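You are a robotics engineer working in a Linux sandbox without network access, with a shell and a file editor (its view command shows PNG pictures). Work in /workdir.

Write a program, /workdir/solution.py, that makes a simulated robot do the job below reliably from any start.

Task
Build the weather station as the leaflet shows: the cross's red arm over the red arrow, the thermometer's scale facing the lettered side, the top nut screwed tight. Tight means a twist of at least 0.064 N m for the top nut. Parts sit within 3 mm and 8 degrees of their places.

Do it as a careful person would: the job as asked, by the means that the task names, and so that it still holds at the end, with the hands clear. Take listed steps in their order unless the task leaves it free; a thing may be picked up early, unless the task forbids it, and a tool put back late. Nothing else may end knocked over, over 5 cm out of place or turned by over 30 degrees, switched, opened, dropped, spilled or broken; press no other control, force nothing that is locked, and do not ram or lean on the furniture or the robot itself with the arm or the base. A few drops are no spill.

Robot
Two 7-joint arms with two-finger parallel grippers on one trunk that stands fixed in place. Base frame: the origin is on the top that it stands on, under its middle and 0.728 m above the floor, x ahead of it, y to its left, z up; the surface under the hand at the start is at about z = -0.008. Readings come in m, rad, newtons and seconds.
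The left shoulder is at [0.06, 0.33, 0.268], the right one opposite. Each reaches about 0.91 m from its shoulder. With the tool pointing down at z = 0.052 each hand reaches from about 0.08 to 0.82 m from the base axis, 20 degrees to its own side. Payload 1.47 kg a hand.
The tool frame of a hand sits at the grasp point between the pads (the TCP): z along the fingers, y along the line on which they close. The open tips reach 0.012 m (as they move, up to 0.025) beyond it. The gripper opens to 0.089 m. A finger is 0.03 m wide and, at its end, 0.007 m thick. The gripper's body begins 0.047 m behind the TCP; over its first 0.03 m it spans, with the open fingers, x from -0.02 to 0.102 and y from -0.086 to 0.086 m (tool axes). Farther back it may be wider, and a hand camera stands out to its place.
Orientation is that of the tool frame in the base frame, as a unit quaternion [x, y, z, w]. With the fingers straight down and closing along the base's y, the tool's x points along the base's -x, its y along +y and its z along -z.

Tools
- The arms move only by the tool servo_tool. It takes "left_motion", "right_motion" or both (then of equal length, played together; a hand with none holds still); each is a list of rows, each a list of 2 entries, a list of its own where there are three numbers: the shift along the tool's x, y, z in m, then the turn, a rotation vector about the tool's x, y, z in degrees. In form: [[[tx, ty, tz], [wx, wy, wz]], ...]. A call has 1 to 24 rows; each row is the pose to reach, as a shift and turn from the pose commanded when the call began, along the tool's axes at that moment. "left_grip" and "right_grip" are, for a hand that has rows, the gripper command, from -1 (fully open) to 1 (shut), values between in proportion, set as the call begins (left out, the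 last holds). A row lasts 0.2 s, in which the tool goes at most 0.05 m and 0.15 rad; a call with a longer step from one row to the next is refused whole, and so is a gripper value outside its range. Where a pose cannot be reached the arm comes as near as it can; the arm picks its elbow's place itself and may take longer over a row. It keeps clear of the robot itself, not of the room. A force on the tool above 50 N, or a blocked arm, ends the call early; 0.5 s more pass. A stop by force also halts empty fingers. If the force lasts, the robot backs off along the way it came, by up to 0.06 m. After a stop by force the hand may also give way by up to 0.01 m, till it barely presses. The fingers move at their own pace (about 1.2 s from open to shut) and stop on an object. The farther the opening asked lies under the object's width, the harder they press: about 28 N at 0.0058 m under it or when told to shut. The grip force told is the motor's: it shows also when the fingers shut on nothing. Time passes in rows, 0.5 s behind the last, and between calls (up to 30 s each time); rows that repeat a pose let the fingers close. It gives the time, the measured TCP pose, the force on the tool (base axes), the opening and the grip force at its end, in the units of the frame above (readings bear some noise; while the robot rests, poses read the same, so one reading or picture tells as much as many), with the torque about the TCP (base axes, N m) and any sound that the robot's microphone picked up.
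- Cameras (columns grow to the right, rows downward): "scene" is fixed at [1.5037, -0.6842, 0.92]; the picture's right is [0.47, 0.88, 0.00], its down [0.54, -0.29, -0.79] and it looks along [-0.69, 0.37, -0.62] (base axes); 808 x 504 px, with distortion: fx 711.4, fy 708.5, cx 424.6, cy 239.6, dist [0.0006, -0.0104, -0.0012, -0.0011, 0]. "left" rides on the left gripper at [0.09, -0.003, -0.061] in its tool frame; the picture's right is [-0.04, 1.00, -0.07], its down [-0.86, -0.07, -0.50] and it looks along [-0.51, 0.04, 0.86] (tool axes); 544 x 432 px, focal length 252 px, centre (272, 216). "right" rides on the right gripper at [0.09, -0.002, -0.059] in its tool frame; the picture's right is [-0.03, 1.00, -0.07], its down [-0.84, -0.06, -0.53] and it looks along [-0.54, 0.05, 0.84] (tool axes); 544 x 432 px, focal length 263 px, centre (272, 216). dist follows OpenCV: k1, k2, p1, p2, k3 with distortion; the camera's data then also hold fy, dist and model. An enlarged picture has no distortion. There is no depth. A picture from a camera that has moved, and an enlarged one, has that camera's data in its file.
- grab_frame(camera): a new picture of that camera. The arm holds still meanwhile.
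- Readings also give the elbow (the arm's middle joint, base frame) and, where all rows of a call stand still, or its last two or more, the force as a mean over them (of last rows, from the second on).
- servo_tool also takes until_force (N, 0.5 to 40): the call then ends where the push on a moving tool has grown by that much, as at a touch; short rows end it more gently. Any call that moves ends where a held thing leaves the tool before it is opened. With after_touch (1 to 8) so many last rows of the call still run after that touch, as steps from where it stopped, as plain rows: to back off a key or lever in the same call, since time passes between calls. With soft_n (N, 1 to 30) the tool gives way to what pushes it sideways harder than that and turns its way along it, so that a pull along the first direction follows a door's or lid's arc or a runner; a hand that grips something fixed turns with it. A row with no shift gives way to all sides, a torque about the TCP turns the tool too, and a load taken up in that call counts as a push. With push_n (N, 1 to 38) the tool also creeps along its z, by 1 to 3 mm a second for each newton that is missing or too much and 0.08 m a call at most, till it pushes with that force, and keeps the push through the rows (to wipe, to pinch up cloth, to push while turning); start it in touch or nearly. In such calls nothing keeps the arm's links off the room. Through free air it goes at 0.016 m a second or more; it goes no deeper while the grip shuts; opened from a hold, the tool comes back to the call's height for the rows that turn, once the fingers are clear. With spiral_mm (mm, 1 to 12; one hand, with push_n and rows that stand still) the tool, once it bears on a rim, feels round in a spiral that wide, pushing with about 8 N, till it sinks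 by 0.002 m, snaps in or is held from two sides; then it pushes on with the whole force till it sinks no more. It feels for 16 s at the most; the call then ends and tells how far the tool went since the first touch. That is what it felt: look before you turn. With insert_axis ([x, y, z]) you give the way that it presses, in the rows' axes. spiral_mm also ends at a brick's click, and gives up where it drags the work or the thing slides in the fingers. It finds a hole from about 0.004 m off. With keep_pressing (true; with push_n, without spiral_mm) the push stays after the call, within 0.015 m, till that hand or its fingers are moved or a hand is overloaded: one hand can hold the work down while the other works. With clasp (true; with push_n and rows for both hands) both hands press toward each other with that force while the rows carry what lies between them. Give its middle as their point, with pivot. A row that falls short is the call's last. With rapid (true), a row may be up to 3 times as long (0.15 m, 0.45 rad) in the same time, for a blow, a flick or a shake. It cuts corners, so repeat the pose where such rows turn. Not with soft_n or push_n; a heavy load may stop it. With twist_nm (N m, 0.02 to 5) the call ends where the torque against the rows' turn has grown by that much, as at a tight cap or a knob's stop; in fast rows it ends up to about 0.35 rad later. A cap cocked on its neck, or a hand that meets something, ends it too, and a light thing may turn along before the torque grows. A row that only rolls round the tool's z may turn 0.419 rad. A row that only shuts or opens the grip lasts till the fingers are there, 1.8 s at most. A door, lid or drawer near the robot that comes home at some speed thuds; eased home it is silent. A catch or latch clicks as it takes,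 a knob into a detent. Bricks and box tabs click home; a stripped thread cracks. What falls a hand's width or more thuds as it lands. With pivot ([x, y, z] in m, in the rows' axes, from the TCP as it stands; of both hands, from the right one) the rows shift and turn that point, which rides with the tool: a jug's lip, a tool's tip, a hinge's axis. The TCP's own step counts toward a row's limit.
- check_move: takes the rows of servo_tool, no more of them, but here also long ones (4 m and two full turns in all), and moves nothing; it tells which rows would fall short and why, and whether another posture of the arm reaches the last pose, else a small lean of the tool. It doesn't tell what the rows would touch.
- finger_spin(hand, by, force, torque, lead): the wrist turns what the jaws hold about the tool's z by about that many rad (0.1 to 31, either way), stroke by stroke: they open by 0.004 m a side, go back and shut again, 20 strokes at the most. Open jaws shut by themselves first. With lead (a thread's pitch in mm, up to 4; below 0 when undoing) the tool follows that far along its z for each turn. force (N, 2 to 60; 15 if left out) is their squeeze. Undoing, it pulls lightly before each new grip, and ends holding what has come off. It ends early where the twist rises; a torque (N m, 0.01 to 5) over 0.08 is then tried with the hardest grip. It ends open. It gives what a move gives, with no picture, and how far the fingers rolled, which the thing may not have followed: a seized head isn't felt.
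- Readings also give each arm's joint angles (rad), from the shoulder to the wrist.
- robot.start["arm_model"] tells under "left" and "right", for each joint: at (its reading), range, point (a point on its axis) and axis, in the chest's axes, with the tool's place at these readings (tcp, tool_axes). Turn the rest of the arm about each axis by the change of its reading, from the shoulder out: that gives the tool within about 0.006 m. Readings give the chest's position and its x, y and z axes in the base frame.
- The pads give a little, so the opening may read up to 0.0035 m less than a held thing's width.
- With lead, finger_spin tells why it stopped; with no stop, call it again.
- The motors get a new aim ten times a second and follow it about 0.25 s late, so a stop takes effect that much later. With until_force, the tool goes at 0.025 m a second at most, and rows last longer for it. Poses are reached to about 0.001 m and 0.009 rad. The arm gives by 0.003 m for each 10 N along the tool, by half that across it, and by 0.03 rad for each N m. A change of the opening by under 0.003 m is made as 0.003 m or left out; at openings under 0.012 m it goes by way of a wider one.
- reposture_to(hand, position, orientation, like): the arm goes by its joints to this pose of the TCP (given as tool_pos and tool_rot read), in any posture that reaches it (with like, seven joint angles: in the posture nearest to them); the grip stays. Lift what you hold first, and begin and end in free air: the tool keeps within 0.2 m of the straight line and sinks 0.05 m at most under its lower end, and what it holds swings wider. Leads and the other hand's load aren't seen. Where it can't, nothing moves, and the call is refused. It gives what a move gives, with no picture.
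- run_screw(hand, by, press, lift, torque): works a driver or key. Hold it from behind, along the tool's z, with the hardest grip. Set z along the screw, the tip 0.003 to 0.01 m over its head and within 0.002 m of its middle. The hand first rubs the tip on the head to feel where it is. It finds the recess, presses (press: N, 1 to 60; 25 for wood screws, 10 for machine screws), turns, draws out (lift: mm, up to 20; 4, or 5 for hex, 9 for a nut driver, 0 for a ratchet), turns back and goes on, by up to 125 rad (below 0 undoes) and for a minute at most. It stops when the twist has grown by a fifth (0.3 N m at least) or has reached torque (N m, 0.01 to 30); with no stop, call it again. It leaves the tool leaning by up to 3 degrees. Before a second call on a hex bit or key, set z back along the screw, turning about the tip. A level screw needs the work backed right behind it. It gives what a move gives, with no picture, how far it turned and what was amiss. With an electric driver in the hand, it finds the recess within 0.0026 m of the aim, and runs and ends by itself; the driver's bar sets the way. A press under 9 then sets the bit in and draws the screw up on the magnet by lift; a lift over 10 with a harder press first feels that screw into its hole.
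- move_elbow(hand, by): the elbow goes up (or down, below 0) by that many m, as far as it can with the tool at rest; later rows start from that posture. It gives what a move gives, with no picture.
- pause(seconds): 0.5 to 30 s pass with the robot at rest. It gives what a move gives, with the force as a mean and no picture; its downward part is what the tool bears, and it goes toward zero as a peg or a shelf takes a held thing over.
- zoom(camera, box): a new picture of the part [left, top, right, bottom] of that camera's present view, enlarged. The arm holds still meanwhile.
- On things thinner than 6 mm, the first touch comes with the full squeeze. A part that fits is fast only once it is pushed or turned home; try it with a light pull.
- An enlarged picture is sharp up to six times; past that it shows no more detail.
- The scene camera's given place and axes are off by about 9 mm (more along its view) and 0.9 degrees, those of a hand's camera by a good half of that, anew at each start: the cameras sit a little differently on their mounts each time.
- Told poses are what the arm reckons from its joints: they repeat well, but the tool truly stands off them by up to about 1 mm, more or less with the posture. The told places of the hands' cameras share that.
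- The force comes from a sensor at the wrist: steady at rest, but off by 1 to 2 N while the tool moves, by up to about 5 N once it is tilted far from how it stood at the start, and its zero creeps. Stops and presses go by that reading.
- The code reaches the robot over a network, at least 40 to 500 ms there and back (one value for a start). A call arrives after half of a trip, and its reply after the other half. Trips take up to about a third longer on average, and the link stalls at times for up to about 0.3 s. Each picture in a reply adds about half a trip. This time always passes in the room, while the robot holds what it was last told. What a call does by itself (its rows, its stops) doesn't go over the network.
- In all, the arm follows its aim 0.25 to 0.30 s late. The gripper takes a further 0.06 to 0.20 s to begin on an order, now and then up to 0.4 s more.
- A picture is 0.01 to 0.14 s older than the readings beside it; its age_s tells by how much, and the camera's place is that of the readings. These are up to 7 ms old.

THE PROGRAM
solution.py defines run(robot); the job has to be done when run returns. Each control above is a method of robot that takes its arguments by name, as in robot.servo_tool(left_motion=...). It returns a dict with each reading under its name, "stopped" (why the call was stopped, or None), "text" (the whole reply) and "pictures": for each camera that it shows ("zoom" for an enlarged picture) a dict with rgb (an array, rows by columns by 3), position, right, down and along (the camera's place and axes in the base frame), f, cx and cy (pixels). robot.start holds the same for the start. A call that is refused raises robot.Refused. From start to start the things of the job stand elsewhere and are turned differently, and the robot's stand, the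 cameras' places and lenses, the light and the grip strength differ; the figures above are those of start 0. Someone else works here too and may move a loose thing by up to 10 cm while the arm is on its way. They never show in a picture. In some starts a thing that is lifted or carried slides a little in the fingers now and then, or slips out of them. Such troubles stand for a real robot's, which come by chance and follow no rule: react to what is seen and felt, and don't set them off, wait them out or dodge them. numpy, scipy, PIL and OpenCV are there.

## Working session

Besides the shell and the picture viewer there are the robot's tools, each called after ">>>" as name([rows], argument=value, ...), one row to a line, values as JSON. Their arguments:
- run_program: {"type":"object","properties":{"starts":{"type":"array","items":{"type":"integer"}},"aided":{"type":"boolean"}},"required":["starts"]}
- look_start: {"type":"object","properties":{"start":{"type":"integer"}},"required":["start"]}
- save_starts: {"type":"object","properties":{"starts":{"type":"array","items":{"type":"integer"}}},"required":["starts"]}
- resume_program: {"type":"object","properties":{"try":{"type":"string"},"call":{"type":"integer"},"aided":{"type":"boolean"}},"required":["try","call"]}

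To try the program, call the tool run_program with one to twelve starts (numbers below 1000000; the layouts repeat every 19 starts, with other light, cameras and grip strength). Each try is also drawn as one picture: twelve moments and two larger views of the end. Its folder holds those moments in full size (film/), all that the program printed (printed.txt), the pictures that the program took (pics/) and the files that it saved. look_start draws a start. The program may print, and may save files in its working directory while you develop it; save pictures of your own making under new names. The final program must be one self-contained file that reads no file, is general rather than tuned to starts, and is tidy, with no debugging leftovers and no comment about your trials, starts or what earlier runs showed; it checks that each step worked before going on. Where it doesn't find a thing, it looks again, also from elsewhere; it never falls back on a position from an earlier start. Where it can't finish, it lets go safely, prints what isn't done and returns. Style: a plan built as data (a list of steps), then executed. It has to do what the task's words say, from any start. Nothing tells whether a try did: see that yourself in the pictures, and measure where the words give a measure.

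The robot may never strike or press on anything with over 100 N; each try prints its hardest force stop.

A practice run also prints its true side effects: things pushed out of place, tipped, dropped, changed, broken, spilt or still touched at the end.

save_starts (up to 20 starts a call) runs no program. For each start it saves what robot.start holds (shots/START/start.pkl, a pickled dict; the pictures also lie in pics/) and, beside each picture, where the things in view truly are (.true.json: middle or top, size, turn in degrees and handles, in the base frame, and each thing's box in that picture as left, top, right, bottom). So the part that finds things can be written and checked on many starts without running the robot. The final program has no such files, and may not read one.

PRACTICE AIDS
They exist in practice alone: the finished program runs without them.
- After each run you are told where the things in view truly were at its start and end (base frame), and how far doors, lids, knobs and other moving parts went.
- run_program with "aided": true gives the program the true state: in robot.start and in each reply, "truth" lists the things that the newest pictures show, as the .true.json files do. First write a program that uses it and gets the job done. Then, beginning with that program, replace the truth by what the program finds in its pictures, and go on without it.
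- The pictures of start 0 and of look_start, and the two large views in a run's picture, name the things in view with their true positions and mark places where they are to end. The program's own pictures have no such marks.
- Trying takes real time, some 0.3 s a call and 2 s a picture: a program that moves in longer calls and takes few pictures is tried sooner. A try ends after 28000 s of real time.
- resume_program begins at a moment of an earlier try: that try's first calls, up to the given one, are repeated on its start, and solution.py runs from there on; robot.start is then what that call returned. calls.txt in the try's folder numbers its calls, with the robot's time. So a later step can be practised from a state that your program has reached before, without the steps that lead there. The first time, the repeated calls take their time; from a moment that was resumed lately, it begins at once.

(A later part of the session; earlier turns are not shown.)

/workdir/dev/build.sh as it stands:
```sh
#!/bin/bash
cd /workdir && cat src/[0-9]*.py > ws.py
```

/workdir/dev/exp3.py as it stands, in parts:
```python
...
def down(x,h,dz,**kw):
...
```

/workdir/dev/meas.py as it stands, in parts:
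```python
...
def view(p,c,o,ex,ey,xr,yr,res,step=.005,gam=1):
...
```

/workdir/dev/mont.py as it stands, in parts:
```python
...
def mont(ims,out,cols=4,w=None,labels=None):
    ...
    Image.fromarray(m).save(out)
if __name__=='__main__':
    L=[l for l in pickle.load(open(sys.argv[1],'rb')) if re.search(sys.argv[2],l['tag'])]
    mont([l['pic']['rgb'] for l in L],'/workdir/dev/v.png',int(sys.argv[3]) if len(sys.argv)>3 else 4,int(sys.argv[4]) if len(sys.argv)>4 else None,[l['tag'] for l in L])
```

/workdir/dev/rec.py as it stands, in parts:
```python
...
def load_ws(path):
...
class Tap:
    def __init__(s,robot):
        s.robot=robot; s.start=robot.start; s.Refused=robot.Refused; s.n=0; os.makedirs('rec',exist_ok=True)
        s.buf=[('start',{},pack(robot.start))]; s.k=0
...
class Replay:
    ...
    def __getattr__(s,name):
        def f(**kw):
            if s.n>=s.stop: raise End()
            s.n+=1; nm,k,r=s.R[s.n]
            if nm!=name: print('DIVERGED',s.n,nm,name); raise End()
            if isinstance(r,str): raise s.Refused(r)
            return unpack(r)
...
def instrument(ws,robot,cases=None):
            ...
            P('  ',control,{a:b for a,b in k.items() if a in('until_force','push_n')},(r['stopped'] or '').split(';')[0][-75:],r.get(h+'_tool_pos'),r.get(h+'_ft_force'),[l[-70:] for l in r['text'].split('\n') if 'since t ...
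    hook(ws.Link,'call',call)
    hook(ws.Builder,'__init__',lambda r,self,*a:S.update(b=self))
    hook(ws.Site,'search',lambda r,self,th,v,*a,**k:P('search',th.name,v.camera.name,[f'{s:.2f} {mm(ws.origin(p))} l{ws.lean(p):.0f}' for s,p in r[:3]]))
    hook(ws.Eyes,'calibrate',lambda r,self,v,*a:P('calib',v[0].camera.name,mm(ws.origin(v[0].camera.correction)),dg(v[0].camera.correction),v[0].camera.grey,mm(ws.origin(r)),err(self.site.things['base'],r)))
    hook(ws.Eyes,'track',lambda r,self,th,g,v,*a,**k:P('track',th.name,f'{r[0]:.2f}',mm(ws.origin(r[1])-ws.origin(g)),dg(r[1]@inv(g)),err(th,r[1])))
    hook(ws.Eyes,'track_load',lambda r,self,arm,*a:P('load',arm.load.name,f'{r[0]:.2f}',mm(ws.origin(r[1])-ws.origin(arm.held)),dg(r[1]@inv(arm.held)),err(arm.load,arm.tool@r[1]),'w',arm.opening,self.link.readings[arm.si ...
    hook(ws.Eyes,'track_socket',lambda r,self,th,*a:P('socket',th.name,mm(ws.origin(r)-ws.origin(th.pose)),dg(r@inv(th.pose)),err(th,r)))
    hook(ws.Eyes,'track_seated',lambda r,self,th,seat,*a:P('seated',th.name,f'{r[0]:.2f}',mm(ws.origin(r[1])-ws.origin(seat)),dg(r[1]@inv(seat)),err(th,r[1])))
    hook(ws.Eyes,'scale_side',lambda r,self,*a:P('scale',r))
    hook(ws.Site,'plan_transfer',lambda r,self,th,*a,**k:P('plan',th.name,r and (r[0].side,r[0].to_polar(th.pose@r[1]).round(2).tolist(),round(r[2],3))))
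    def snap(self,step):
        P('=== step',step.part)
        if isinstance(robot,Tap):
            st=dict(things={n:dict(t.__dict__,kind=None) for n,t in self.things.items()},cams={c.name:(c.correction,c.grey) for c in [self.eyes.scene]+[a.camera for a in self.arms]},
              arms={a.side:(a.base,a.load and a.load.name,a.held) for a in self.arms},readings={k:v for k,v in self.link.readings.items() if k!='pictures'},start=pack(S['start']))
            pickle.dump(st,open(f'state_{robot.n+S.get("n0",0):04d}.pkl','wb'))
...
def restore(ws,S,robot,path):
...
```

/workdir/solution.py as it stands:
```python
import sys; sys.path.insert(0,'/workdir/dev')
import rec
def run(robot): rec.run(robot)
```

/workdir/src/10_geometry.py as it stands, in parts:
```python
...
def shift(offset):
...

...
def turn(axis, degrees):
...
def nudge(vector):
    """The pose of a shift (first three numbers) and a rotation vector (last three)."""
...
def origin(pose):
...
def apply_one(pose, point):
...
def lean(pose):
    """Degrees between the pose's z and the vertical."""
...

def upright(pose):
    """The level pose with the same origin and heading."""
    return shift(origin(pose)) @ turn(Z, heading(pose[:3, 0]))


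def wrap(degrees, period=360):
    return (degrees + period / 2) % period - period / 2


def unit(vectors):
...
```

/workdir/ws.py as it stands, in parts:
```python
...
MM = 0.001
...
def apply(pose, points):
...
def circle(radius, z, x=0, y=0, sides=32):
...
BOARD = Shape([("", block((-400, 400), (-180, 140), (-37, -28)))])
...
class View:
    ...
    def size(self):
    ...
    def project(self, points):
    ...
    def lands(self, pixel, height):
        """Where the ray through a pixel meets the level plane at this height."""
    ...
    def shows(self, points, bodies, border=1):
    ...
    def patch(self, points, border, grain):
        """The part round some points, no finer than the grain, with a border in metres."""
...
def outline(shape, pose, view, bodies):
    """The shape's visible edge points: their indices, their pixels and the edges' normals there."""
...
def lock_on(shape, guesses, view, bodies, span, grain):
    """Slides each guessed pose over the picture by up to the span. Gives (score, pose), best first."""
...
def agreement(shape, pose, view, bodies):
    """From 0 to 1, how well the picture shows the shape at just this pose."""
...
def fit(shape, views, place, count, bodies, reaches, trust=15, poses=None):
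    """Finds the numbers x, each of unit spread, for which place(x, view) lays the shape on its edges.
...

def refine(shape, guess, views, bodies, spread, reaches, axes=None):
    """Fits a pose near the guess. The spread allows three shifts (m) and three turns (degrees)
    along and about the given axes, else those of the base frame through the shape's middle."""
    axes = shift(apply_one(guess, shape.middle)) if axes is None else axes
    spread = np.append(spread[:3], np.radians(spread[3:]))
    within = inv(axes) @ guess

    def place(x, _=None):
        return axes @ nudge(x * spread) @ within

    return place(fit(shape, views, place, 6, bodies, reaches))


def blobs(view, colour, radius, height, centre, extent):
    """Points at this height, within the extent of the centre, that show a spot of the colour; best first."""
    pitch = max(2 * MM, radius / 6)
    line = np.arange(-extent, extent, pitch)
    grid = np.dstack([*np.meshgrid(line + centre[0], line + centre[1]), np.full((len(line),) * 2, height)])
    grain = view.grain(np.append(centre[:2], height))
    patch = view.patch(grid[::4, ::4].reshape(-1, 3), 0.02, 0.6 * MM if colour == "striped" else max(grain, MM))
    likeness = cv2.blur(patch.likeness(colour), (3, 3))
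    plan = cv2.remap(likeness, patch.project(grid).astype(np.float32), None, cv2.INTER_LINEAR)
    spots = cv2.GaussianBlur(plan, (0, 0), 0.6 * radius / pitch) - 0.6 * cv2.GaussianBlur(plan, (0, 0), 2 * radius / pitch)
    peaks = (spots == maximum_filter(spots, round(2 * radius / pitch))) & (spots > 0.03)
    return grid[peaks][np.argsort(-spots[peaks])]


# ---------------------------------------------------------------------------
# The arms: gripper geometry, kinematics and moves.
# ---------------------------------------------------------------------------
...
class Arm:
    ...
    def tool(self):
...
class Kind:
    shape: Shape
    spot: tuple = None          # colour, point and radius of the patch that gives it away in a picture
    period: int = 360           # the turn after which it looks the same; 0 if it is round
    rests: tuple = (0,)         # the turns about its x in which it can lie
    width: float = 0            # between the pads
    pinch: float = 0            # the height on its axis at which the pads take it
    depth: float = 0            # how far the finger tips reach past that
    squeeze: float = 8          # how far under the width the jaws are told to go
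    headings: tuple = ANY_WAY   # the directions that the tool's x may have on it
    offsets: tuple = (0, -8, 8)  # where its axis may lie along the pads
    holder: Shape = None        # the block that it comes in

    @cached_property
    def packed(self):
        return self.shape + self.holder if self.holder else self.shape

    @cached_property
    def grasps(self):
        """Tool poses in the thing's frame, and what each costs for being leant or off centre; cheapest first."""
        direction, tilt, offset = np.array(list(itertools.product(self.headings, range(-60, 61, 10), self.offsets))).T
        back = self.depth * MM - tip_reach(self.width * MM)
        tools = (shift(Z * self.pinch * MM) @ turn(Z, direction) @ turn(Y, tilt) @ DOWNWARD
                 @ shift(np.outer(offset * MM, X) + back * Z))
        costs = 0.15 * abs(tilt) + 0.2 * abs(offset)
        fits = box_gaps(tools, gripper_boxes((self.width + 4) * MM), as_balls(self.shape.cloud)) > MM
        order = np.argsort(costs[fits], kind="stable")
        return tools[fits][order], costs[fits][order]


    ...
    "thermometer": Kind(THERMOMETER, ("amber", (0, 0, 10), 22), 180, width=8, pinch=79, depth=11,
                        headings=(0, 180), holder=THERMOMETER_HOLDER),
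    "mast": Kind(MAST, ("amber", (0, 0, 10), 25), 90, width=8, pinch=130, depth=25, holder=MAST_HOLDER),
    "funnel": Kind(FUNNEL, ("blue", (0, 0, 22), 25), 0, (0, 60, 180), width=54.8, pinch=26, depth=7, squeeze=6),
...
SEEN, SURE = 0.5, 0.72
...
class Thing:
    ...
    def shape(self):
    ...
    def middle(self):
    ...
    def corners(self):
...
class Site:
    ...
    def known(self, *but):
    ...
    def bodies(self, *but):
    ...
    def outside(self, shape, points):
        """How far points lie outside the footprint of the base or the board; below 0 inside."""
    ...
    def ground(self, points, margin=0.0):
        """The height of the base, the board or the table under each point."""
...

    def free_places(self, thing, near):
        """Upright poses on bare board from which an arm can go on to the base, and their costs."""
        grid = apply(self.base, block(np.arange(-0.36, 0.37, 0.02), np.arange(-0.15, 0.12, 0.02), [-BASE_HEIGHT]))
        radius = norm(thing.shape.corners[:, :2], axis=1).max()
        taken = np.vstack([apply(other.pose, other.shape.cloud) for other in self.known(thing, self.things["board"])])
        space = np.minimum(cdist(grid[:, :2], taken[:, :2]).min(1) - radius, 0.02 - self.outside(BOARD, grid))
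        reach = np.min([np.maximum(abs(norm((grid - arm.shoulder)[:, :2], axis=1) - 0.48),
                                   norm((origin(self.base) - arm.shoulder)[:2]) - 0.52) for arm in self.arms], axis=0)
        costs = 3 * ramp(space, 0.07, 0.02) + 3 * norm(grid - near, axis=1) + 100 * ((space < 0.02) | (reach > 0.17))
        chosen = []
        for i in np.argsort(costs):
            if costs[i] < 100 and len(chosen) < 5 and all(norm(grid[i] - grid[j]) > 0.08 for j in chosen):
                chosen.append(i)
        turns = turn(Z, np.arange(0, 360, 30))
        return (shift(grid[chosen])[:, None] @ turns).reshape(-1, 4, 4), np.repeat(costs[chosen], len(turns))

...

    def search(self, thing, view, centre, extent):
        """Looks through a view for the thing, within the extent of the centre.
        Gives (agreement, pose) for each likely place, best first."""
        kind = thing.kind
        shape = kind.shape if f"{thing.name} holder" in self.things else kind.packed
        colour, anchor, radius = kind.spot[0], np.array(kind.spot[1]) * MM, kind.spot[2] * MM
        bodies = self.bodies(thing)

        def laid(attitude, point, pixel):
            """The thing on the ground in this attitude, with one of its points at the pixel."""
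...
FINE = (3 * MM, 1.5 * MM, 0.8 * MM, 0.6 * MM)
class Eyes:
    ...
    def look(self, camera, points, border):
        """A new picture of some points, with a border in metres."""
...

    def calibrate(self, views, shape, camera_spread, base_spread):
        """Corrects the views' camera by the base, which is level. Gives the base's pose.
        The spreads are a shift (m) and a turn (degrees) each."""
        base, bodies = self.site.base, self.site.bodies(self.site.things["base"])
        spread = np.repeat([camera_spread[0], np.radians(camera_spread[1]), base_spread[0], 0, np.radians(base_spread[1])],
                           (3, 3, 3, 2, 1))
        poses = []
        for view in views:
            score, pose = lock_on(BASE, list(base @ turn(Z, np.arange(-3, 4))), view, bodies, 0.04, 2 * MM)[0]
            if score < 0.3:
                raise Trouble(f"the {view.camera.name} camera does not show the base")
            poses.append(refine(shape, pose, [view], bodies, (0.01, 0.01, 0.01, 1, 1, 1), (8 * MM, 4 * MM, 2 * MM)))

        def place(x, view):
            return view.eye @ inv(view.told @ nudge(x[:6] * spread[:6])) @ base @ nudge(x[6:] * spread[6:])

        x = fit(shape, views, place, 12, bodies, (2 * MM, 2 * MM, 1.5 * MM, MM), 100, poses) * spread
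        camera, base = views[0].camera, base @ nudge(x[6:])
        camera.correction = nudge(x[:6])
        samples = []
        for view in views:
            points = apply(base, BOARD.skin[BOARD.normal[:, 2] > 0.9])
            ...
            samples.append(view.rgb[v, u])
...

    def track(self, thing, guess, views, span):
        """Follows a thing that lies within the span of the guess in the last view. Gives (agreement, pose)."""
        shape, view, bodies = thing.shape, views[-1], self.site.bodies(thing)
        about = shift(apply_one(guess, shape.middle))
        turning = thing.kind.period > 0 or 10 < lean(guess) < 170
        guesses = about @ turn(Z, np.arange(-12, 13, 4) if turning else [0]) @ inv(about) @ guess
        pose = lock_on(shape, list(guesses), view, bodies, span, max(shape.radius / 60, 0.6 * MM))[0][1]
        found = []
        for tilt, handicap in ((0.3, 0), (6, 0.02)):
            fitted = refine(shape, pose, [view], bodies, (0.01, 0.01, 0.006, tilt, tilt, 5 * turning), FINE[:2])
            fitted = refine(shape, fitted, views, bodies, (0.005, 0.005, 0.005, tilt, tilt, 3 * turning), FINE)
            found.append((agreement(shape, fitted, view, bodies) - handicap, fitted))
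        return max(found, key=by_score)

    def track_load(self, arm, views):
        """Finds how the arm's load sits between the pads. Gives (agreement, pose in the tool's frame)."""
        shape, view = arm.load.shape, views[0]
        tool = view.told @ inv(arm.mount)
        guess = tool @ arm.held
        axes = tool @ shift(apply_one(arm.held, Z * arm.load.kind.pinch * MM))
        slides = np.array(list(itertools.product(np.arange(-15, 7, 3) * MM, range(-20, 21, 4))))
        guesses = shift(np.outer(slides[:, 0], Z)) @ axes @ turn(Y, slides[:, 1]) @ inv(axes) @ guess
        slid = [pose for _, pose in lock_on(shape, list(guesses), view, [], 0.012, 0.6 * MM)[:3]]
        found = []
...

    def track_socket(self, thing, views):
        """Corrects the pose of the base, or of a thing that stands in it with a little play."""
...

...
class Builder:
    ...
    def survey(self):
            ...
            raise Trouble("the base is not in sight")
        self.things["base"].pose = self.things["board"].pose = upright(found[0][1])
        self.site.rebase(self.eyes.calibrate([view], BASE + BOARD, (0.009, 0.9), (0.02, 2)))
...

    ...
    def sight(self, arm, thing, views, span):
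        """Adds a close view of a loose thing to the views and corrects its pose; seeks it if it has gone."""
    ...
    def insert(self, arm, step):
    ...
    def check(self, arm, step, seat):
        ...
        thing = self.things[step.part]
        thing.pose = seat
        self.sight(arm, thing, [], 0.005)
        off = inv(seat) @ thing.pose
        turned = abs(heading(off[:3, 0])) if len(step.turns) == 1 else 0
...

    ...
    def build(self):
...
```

>>> run_program(starts=[16], aided=true)

```text
start 16: the program ran to its end; ended at 77 s after 35 calls; force stops 0; side effects: wx mast is still touched; picture: runs/011_start16/film.png
truly, at the start (base frame, m): mast middle [0.422, -0.208, 0.079], turned -89.0 degrees; direction cross middle [0.449, -0.351, 0.008], turned 47.0 degrees; spacer middle [0.507, -0.192, 0.008], turned -74.0 degrees; wind vane middle [0.662, -0.316, 0.013], turned 71.0 degrees; spacer middle [0.46, 0.221, 0.008], turned 68.0 degrees; wind cup rotor middle [0.609, 0.334, 0.013], turned 109.0 degrees; rain tube middle [0.365, 0.353, 0.037], turned -106.0 degrees; rain funnel middle [0.289, 0.248, 0.006], turned -102.0 degrees; thermometer middle [0.415, 0.187, 0.049], turned -89.0 degrees; top nut middle [0.601, 0.137, 0.008], turned -31.0 degrees; leaflet middle [0.211, -0.072, 0.123], turned 93.0 degrees; weather station base middle [0.508, -0.006, 0.014], turned 91.0 degrees; grey work board middle [0.528, -0.006, 0.005], turned 91.0 degrees; orange t-shirt middle [0.286, 0.582, 0.001], its own corners (two of the hem, then the upper outer ends) [[0.256, 0.691, 0.004], [0.332, 0.691, -0.002], [0.352, 0.613, 0.0], [0.222, 0.61, 0.001]], the middle of its top edge [0.279, 0.693, 0.0], 28% lying open
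truly, at the end (base frame, m): mast middle [0.422, -0.207, 0.079], turned -89.0 degrees; direction cross middle [0.449, -0.351, 0.008], turned 47.0 degrees; spacer middle [0.507, -0.192, 0.008], turned -74.0 degrees; wind vane middle [0.662, -0.316, 0.013], turned 71.0 degrees; spacer middle [0.46, 0.221, 0.008], turned 68.0 degrees; wind cup rotor middle [0.609, 0.334, 0.013], turned 109.0 degrees; rain tube middle [0.365, 0.353, 0.037], turned -106.0 degrees; rain funnel middle [0.289, 0.248, 0.006], turned -102.0 degrees; thermometer middle [0.415, 0.187, 0.049], turned -89.0 degrees; top nut middle [0.601, 0.137, 0.008], turned -31.0 degrees; leaflet middle [0.211, -0.072, 0.123], turned 93.0 degrees; weather station base middle [0.508, -0.006, 0.014], turned 91.0 degrees; grey work board middle [0.528, -0.006, 0.005], turned 91.0 degrees
0 placed; 0 troubles; AttributeError: 'Site' object has no attribute 'way_out'
```

```bash
cd /workdir && cat runs/011_start16/out.txt | cut -c1-220; ls runs/011_start16
```

```text
[  15 t22 c1] search base scene ['0.87 (504.4 -7.1 27.9) l1']
[  15 t22 c1] calib scene (0.3 0.4 -1.7) (0.2 -0.1 0.1) [86. 94. 89.] (499.1 -1.5 24.0) 
[  15 t22 c1] search leaflet scene ['0.76 (199.7 -58.6 -14.0) l1']
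[  15 t22 c2] search thermometer scene ['0.89 (404.6 191.0 -0.0) l1']
[  15 t22 c2] search mast scene ['0.88 (412.7 -202.2 -0.1) l0']
[  15 t22 c2] search funnel scene ['0.82 (277.1 254.6 -13.1) l0']
[  15 t22 c2] search rotor scene ['0.84 (603.0 320.9 -3.9) l1']
[  15 t22 c2] search vane scene ['0.92 (653.0 -311.1 -4.1) l1']
[  15 t22 c4] search cross scene ['0.79 (439.7 -344.7 -4.0) l1', '0.53 (302.1 487.6 -13.0) l0', '0.52 (309.0 481.4 -13.0) l0']
[  15 t22 c4] search nut scene ['0.93 (590.5 140.5 -4.1) l0']
[  15 t22 c4] search lower spacer scene ['0.94 (498.1 -186.4 -4.1) l0']
[  15 t22 c5] search upper spacer scene ['0.95 (449.3 226.1 -4.1) l0']
[  15 t22 c6] search tube scene ['0.66 (353.0 358.9 -4.1) l0']
[  24 t54 c6] calib left (-5.2 2.5 -3.2) (-0.2 -0.7 -0.2) [84. 92. 86.] (508.4 -6.4 26.9) ERR(0.4 -0.4 -1.1) yaw-0 tilt0/0
[  26 t59 c7] track tube 0.80 (3.6 -3.5 0.1) (-0.5 -1.7 0.0) ERR(1.8 -1.3 -0.5) yaw-0 tilt1/0
[  26 t59 c7] === step mast
[  26 t59 c7] plan mast ('left', [-55.97, 0.65, 0.13, 117.09, -0.42, 0.12], 0.026)
[  30 t68 c7] track mast 0.88 (0.0 -2.2 -6.2) (1.7 -1.2 -0.9) ERR(-1.9 -2.8 -7.4) yaw-1 tilt2/0
[  32 t72 c7] track mast 0.87 (0.6 1.7 4.0) (-0.0 -0.1 0.9) ERR(-1.2 -1.1 -3.3) yaw0 tilt2/0
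Traceback (most recent call last):
  File "/workdir/dev/rec.py", line 105, in run
    else: ws.run(tap)
          ~~~~~~^^^^^
  File "/workdir/runs/011_start16/ws_used.py", line 1525, in run
    Builder(robot).build()
    ~~~~~~~~~~~~~~~~~~~~^^
  File "/workdir/runs/011_start16/ws_used.py", line 1517, in build
    if not self.persist(self.carry_out, step):
           ~~~~~~~~~~~~^^^^^^^^^^^^^^^^^^^^^^
  File "/workdir/runs/011_start16/ws_used.py", line 1508, in persist
    task(*arguments)
    ~~~~^^^^^^^^^^^^
  File "/workdir/dev/rec.py", line 60, in f
    r=o(self,*a,**k)
  File "/workdir/runs/011_start16/ws_used.py", line 1490, in carry_out
    arm = next((arm for arm in self.arms if arm.load), None) or self.fetch(step)
                                                                ~~~~~~~~~~^^^^^^
  File "/workdir/runs/011_start16/ws_used.py", line 1408, in fetch
    if arm := self.pick(thing, shift(np.outer(lifts, Z)) @ seats, costs, step.way + HOVER, step.screwed):
              ~~~~~~~~~^^^^^^^^^^^^^^^^^^^^^^^^^^^^^^^^^^^^^^^^^^^^^^^^^^^^^^^^^^^^^^^^^^^^^^^^^^^^^^^^^
  File "/workdir/runs/011_start16/ws_used.py", line 1384, in pick
    arm.glide(shift(self.site.way_out(thing) * Z) @ arm.tool, 0.008)
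                    ^^^^^^^^^^^^^^^^^
AttributeError: 'Site' object has no attribute 'way_out'
__pycache__
calls.txt
film
film.png
out.txt
pics
printed.txt
rec
rec_000.pkl
solution.py
state_0026.pkl
ws_used.py
```

```bash
cd /workdir && sed -i "s/; os.makedirs('rec',exist_ok=True)//" dev/rec.py
cat > dev/ed.py <<'E'
def sub(path,a,b):
    path='/workdir/src/'+[f for f in __import__('os').listdir('/workdir/src') if path in f][0] if '/' not in path else path
    s=open(path).read(); assert s.count(a)==1,(path,a,s.count(a)); open(path,'w').write(s.replace(a,b))
def between(path,a,b,new):
    path='/workdir/src/'+[f for f in __import__('os').listdir('/workdir/src') if path in f][0]
    s=open(path).read(); assert s.count(a)==1,(a,s.count(a)); i=s.index(a); j=s.index(b,i+1) if b else len(s); open(path,'w').write(s[:i]+new+s[j:])
E
cat > dev/rp.py <<'E'
"""replay a run offline; collect tracker cases; draw overlays.  usage: rp.py RUN regex [cols width]"""
import sys,re,io,glob,contextlib,copy,pickle; sys.path.insert(0,'/workdir/dev')
import rec,numpy as np,cv2
from mont import mont
def cases(run,stop=None):
    d=glob.glob(f'/workdir/runs/{run}')[0]; ws=rec.load_ws(d+'/ws_used.py'); r=rec.Replay(d,stop); C=[]
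    with contextlib.redirect_stdout(io.StringIO()) as o:
        S=rec.instrument(ws,r); h=S['hook']
        def add(kind,self,th,guess,views,pose,**k):
            vs=[ws.replace(v,camera=copy.copy(v.camera)) for v in views]
            C.append(dict(tag=f'{r.n} {kind} {th.name}',run=run,kind=kind,name=th.name,shape=th.shape,guess=guess,views=vs,pose=pose,bodies=self.site.bodies(th),poses={n:t.pose for n,t in self.site.things.items()},truth=self.link.readings.get('truth'),**k))
        h(ws.Eyes,'track',lambda x,self,th,g,v,*a,**k:add('track',self,th,g,v,x[1],args=a))
        h(ws.Eyes,'track_seated',lambda x,self,th,g,v,*a,**k:add('seated',self,th,g,v if isinstance(v,list) else [v],x[1],args=a))
        h(ws.Eyes,'track_load',lambda x,self,arm,v:add('load',self,arm.load,arm.tool@arm.held,v,v[0].told@ws.inv(arm.mount)@x[1],held=arm.held,mount=arm.mount))
        h(ws.Eyes,'track_socket',lambda x,self,th,v,*a:add('socket',self,th,th.pose,v,x))
        h(ws.Eyes,'calibrate',lambda x,self,v,*a:add('calib',self,self.site.things['base'],self.site.base,v,x))
        h(ws.Site,'search',lambda x,self,th,v,*a,**k:add('search',S['b'].eyes,th,None,[v],x[0][1] if x else None,args=a))
        try:
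            m=re.search(r"state='(.*?)'",open(d+'/solution.py').read())
            rec.restore(ws,S,r,m[1]).build() if m else ws.run(r)
        except (rec.End,Exception) as e: pass
    if 'DIVERGED' in o.getvalue(): print('DIVERGED',r.n)
    return ws,C,S['b']
def draw(ws,shape,pose,view,bodies=(),size=400,border=.012):
    p=view.patch(ws.apply(pose,shape.corners),border,1e-5) if pose is not None else view; s=min(size/p.size[0],size*.794/p.size[1])
    im=cv2.resize(p.rgb.astype(np.uint8),None,fx=s,fy=s,interpolation=cv2.INTER_CUBIC if s>1 else cv2.INTER_AREA)
    for u in ws.outline(shape,pose,p,bodies)[1] if pose is not None else []:
        u=(u+.5)*s-.5; cv2.circle(im,(int(u[0]*16),int(u[1]*16)),12,(255,0,255),-1,cv2.LINE_AA,4)
    return im
if __name__=='__main__':
    ims=[];L=[]
    for run in sys.argv[1].split(','):
        ws,C,b=cases(run)
        for c in C:
            if re.search(sys.argv[2],c['tag']):
                for v in (c['views'] if c['kind']=='calib' else c['views'][:1] if c['kind']=='load' else c['views'][-1:]):
                    ims.append(draw(ws,c['shape'],c['pose'],v,c['bodies'],int(sys.argv[4]) if len(sys.argv)>4 else 400,float(sys.argv[5]) if len(sys.argv)>5 else .012)); L.append(run[-3:]+' '+c['tag'])
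    mont(ims,'/workdir/dev/v.png',min(len(ims),int(sys.argv[3]) if len(sys.argv)>3 else 4),int(sys.argv[4]) if len(sys.argv)>4 else 400,L)
E
python3 dev/rp.py 011_start16 track 3 540
```

```text
(no output)
```

View /workdir/dev/v.png

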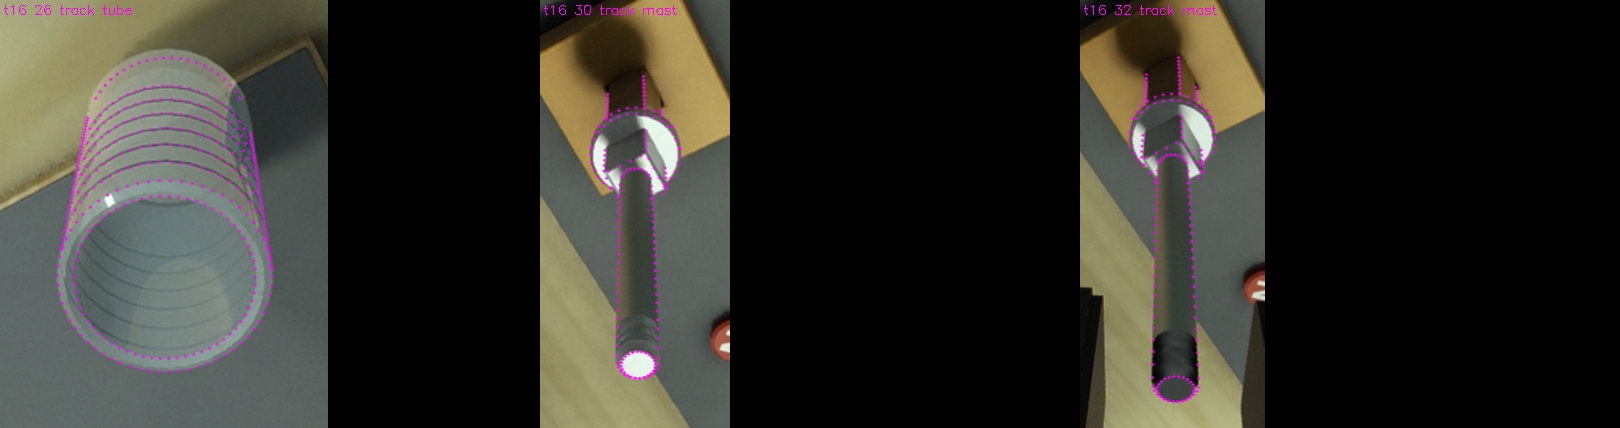

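```bash
cd /workdir && python3 - <<'E'
import sys; sys.path.insert(0,'dev')
from ed import *
between('vision','def refine(','def blobs(','''def refine(shape, guess, views, bodies, spread, reaches, axes=None, seen_at=None):
    """Fits a pose near the guess. The spread allows three shifts (m) and three turns (degrees)
    along and about the given axes, else those of the base frame through the shape's middle."""
    axes = shift(apply_one(guess, shape.middle)) if axes is None else axes
    spread = np.append(spread[:3], np.radians(spread[3:]))
    within = inv(axes) @ guess

    def place(x, _=None):
        return axes @ nudge(x * spread) @ within

    return place(fit(shape, views, place, 6, bodies, reaches, poses=None if seen_at is None else [seen_at] * len(views)))


''')
between('site','    def search(',None,'''    def laid(self, shape, pose, point, view):
        """The pose moved along the sight of one of the shape's points until it stands on the ground."""
        pixel, attitude = view.project(apply_one(pose, point)), shift(-origin(pose)) @ pose
        above = apply_one(attitude, point)[2] - apply(attitude, shape.corners)[:, 2].min()
        for _ in range(2):
            level = 0 if self.base is None else self.ground(apply_one(pose, shape.middle * Z))
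            pose = shift(view.lands(pixel, level + above) - apply_one(attitude, point)) @ attitude
        return pose

    def search(self, thing, view, centre, extent):
        """Looks through a view for the thing, within the extent of the centre.
        Gives (agreement, pose) for each likely place, best first."""
        kind = thing.kind
        shape = kind.shape if f"{thing.name} holder" in self.things else kind.packed
        colour, anchor, radius = kind.spot[0], np.array(kind.spot[1]) * MM, kind.spot[2] * MM
        bodies = self.bodies(thing)

        def examine(spot, rest):
            period = kind.period if rest % 180 == 0 else 360
            grain = max(shape.radius / 32 * (period > 0), 0.7 * MM)
            guesses = shift(spot) @ turn(Z, np.arange(0, period or 1, 6)) @ turn(X, rest) @ shift(-anchor)
            score, pose = lock_on(shape, [self.laid(shape, guess, anchor, view) for guess in guesses],
                                  view, bodies, 1.6 * radius, grain)[0]
            if score < 0.8 * SEEN:
                return 0, pose
            pose = refine(shape, self.laid(shape, pose, shape.middle, view), [view], bodies,
                          (0.01, 0.01, 0.0005, 0.3, 0.3, 5 * (period > 0)), (3 * grain, 1.5 * grain, max(grain / 2, MM)))
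            return agreement(shape, pose, view, bodies) - 0.03 * (rest != 0), pose

        spots = blobs(view, colour, radius, centre[2] + anchor[2] - shape.corners[:, 2].min(), centre, extent)
        spots = spots[view.shows(spots, bodies)]
        if self.base is not None:
            spots = spots[self.outside(BOARD, spots) < 0.25]
        found = []
        for spot in spots[:8]:
            found.append(max((examine(spot, rest) for rest in kind.rests), key=by_score))
            if found[-1][0] > SURE and not shape.clear:
                break
        return sorted((item for item in found if item[0] > SEEN), key=by_score, reverse=True)


''')
sub('site','''    def free_places(''','''    def way_out(self, thing):
        """How far a thing has to go straight up to be free of what it stands in or on."""
        tops = [other.corners[:, 2].max() for other in self.known(thing)
                if other.fitted and norm((origin(other.pose) - origin(thing.pose))[:2]) < 0.02]
        return max([0.04] + [top - thing.corners[:, 2].min() + 0.02 for top in tops])

    def free_places(''')
between('eyes','    def track(','    def track_load(','''    def track(self, thing, guess, views, span):
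        """Follows a loose thing that lies within the span of the guess in the last view.
        It is taken to rest flat on the ground unless it clearly doesn't. Gives (agreement, pose)."""
        shape, view, bodies = thing.shape, views[-1], self.site.bodies(thing)
        about = shift(apply_one(guess, shape.middle))
        turning = thing.kind.period > 0 or 10 < lean(guess) < 170
        guesses = about @ turn(Z, np.arange(-12, 13, 4) if turning else [0]) @ inv(about) @ guess
        free = lock_on(shape, list(guesses), view, bodies, span, max(shape.radius / 60, 0.6 * MM))[0][1]
        free = refine(shape, free, [view], bodies, (0.01, 0.01, 0.004, 3, 3, 5 * turning), FINE[:2])
        free = refine(shape, free, views, bodies, (0.005, 0.005, 0.005, 6, 6, 3 * turning), FINE)
        flat = self.site.laid(thing.kind.packed if lean(free) < 20 else shape, levelled(free, shape.middle), shape.middle, view)
        flat = refine(shape, flat, views, bodies, (0.005, 0.005, 0.0004, *[thing.kind.play] * 2, 3 * turning), FINE)
        return max((agreement(shape, flat, view, bodies), flat), (agreement(shape, free, view, bodies) - 0.04, free), key=by_score)

    def track_seated(self, thing, seat, view):
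        """Follows a part that should be in its seat, but may stick above it. Gives (agreement, pose)."""
        shape, bodies = thing.shape, self.site.bodies(thing)
        guesses = seat @ turn(Z, np.arange(-12, 13, 4) if thing.kind.period else [0])
        pose = lock_on(shape, list(guesses), view, bodies, 0.012, max(shape.radius / 60, 0.6 * MM))[0][1]
        pose = refine(shape, seat, [view], bodies, (0.0004, 0.0004, 0.01, 1, 1, 8 * (thing.kind.period > 0)), FINE, seat, pose)
        return agreement(shape, pose, view, bodies), pose

''')
between('geometry','def upright(','def wrap(','''def levelled(pose, point=(0, 0, 0)):
    """The pose turned about one of its points until its z is upright, level or upside down."""
    about = shift(apply_one(pose, point))
    return about @ turn(unit(np.cross(Z, pose[:3, 2])), -wrap(lean(pose), 90)) @ inv(about) @ pose


''')
sub('builder','upright(found[0][1])','levelled(found[0][1])')
sub('plan','''    holder: Shape = None ''','''    play: float = 0.3           # how far it may lean where it stands
    holder: Shape = None ''')
sub('plan','headings=(0, 180), holder','headings=(0, 180), play=1.5, holder')
sub('plan','depth=25, holder','depth=25, play=1.5, holder')
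sub('builder','''        thing.pose = seat
        self.sight(arm, thing, [], 0.005)
''','''        view = self.eyes.look(arm.camera, apply(seat, thing.shape.corners), 0.02)
        score, thing.pose = self.eyes.track_seated(thing, seat, view)
''')
E
bash dev/build.sh && python3 -c "import ws"
```

```text
(no output)
```

>>> run_program(starts=[16,3,4], aided=true)

```text
start 16: the program ran to its end; ended at 957 s after 309 calls; force stops 0; side effects: none; picture: runs/012_start16/film.png
truly, at the start (base frame, m): mast middle [0.422, -0.208, 0.079], turned -89.0 degrees; direction cross middle [0.449, -0.351, 0.008], turned 47.0 degrees; spacer middle [0.507, -0.192, 0.008], turned -74.0 degrees; wind vane middle [0.662, -0.316, 0.013], turned 71.0 degrees; spacer middle [0.46, 0.221, 0.008], turned 68.0 degrees; wind cup rotor middle [0.609, 0.334, 0.013], turned 109.0 degrees; rain tube middle [0.365, 0.353, 0.037], turned -106.0 degrees; rain funnel middle [0.289, 0.248, 0.006], turned -102.0 degrees; thermometer middle [0.415, 0.187, 0.049], turned -89.0 degrees; top nut middle [0.601, 0.137, 0.008], turned -31.0 degrees; leaflet middle [0.211, -0.072, 0.123], turned 93.0 degrees; weather station base middle [0.508, -0.006, 0.014], turned 91.0 degrees; grey work board middle [0.528, -0.006, 0.005], turned 91.0 degrees; orange t-shirt middle [0.286, 0.582, 0.001], its own corners (two of the hem, then the upper outer ends) [[0.256, 0.691, 0.004], [0.332, 0.691, -0.002], [0.352, 0.613, 0.0], [0.222, 0.61, 0.001]], the middle of its top edge [0.279, 0.693, 0.0], 28% lying open
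truly, at the end (base frame, m): mast middle [0.508, -0.005, 0.085], turned -89.0 degrees; direction cross middle [0.508, -0.005, 0.078], turned 91.0 degrees; spacer middle [0.508, -0.005, 0.094], turned -50.0 degrees; wind vane middle [0.508, -0.003, 0.114], turned 104.0 degrees; spacer middle [0.508, -0.003, 0.125], turned 35.0 degrees; wind cup rotor middle [0.514, 0.01, 0.147], turned 67.0 degrees; rain tube middle [0.508, -0.104, 0.053], turned -144.0 degrees; rain funnel middle [0.289, 0.248, 0.006], turned -102.0 degrees; thermometer middle [0.415, 0.187, 0.049], turned -89.0 degrees; top nut middle [0.508, -0.002, 0.159], turned -46.0 degrees; orange t-shirt middle [0.286, 0.582, 0.001], its own corners (two of the hem, then the upper outer ends) [[0.256, 0.691, 0.004], [0.332, 0.691, -0.002], [0.352, 0.613, 0.0], [0.222, 0.61, 0.001]], the middle of its top edge [0.279, 0.693, 0.0], 28% lying open
7 placed; 15 troubles; Trouble: no arm can bring the tube to its place

start 3: the program ran to its end; ended at 403 s after 136 calls; force stops 0; side effects: none; picture: runs/012_start3/film.png
truly, at the start (base frame, m): mast middle [0.371, -0.204, 0.086], turned 178.0 degrees; direction cross middle [0.312, -0.372, 0.015], turned -133.0 degrees; spacer middle [0.402, -0.161, 0.015], turned 122.0 degrees; wind vane middle [0.549, -0.426, 0.02], turned -34.0 degrees; spacer middle [0.338, 0.25, 0.006], turned 129.0 degrees; wind cup rotor middle [0.685, 0.348, 0.02], turned -18.0 degrees; rain tube middle [0.438, 0.121, 0.044], turned -79.0 degrees; rain funnel middle [0.618, 0.182, 0.022], turned -42.0 degrees; thermometer middle [0.438, 0.185, 0.056], turned -100.0 degrees; top nut middle [0.571, 0.414, 0.006], turned -115.0 degrees; leaflet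 middle [0.197, -0.021, 0.13], turned 88.0 degrees; weather station base middle [0.494, -0.022, 0.021], turned 80.0 degrees; grey work board middle [0.513, -0.025, 0.012], turned 80.0 degrees
truly, at the end (base frame, m): mast middle [0.494, -0.022, 0.092], turned -100.0 degrees; direction cross middle [0.494, -0.022, 0.085], turned 80.0 degrees; spacer middle [0.402, -0.161, 0.015], turned 122.0 degrees; wind vane middle [0.494, -0.022, 0.122], turned 5.0 degrees; spacer middle [0.493, -0.022, 0.101], turned 102.0 degrees; wind cup rotor middle [0.685, 0.348, 0.02], turned -18.0 degrees; rain tube middle [0.438, 0.121, 0.044], turned -79.0 degrees; rain funnel middle [0.618, 0.182, 0.022], turned -42.0 degrees; thermometer middle [0.438, 0.185, 0.056], turned -100.0 degrees; top nut middle [0.571, 0.414, 0.006], turned -115.0 degrees; orange t-shirt middle [0.385, 0.597, 0.008], its own corners (two of the hem, then the upper outer ends) [[0.376, 0.71, 0.011], [0.45, 0.696, 0.005], [0.455, 0.615, 0.007], [0.327, 0.636, 0.008]], the middle of its top edge [0.399, 0.707, 0.007], 28% lying open
4 placed; 8 troubles; Trouble: no arm can bring the upper spacer to its place

start 4: the program ran to its end; ended at 831 s after 288 calls; force stops 0; side effects: wx tube is still touched; picture: runs/012_start4/film.png
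truly, at the start (base frame, m): mast middle [0.536, -0.214, 0.082], turned -38.0 degrees; direction cross middle [0.631, -0.317, 0.011], turned 100.0 degrees; spacer middle [0.541, 0.098, 0.011], turned 59.0 degrees; wind vane middle [0.765, -0.207, 0.016], turned -125.0 degrees; spacer middle [0.267, -0.05, 0.011], turned 165.0 degrees; wind cup rotor middle [0.281, 0.193, 0.017], turned 147.0 degrees; rain tube middle [0.074, 0.238, 0.032], turned -46.0 degrees; rain funnel middle [0.391, 0.147, 0.019], turned -80.0 degrees; thermometer middle [0.226, 0.03, 0.052], turned -38.0 degrees; top nut middle [0.16, 0.174, 0.011], turned 106.0 degrees; leaflet middle [0.246, -0.281, 0.127], turned 134.0 degrees; weather station base middle [0.435, -0.02, 0.017], turned 142.0 degrees; grey work board middle [0.447, -0.004, 0.009], turned 142.0 degrees
truly, at the end (base frame, m): mast middle [0.431, -0.023, 0.088], turned -42.0 degrees; direction cross middle [0.431, -0.023, 0.081], turned 138.0 degrees; spacer middle [0.431, -0.023, 0.097], turned 38.0 degrees; wind vane middle [0.432, -0.023, 0.118], turned -99.0 degrees; spacer middle [0.432, -0.023, 0.129], turned 170.0 degrees; wind cup rotor middle [0.423, -0.012, 0.151], turned 130.0 degrees; rain tube middle [0.315, -0.45, 0.394], turned 1.0 degrees; rain funnel middle [0.391, 0.147, 0.019], turned -80.0 degrees; thermometer middle [0.226, 0.03, 0.052], turned -38.0 degrees; top nut middle [0.431, -0.023, 0.162], turned 64.0 degrees; leaflet middle [0.256, -0.27, 0.127], turned 131.0 degrees
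7 placed; 10 troubles; Trouble: the tube did not go home
```

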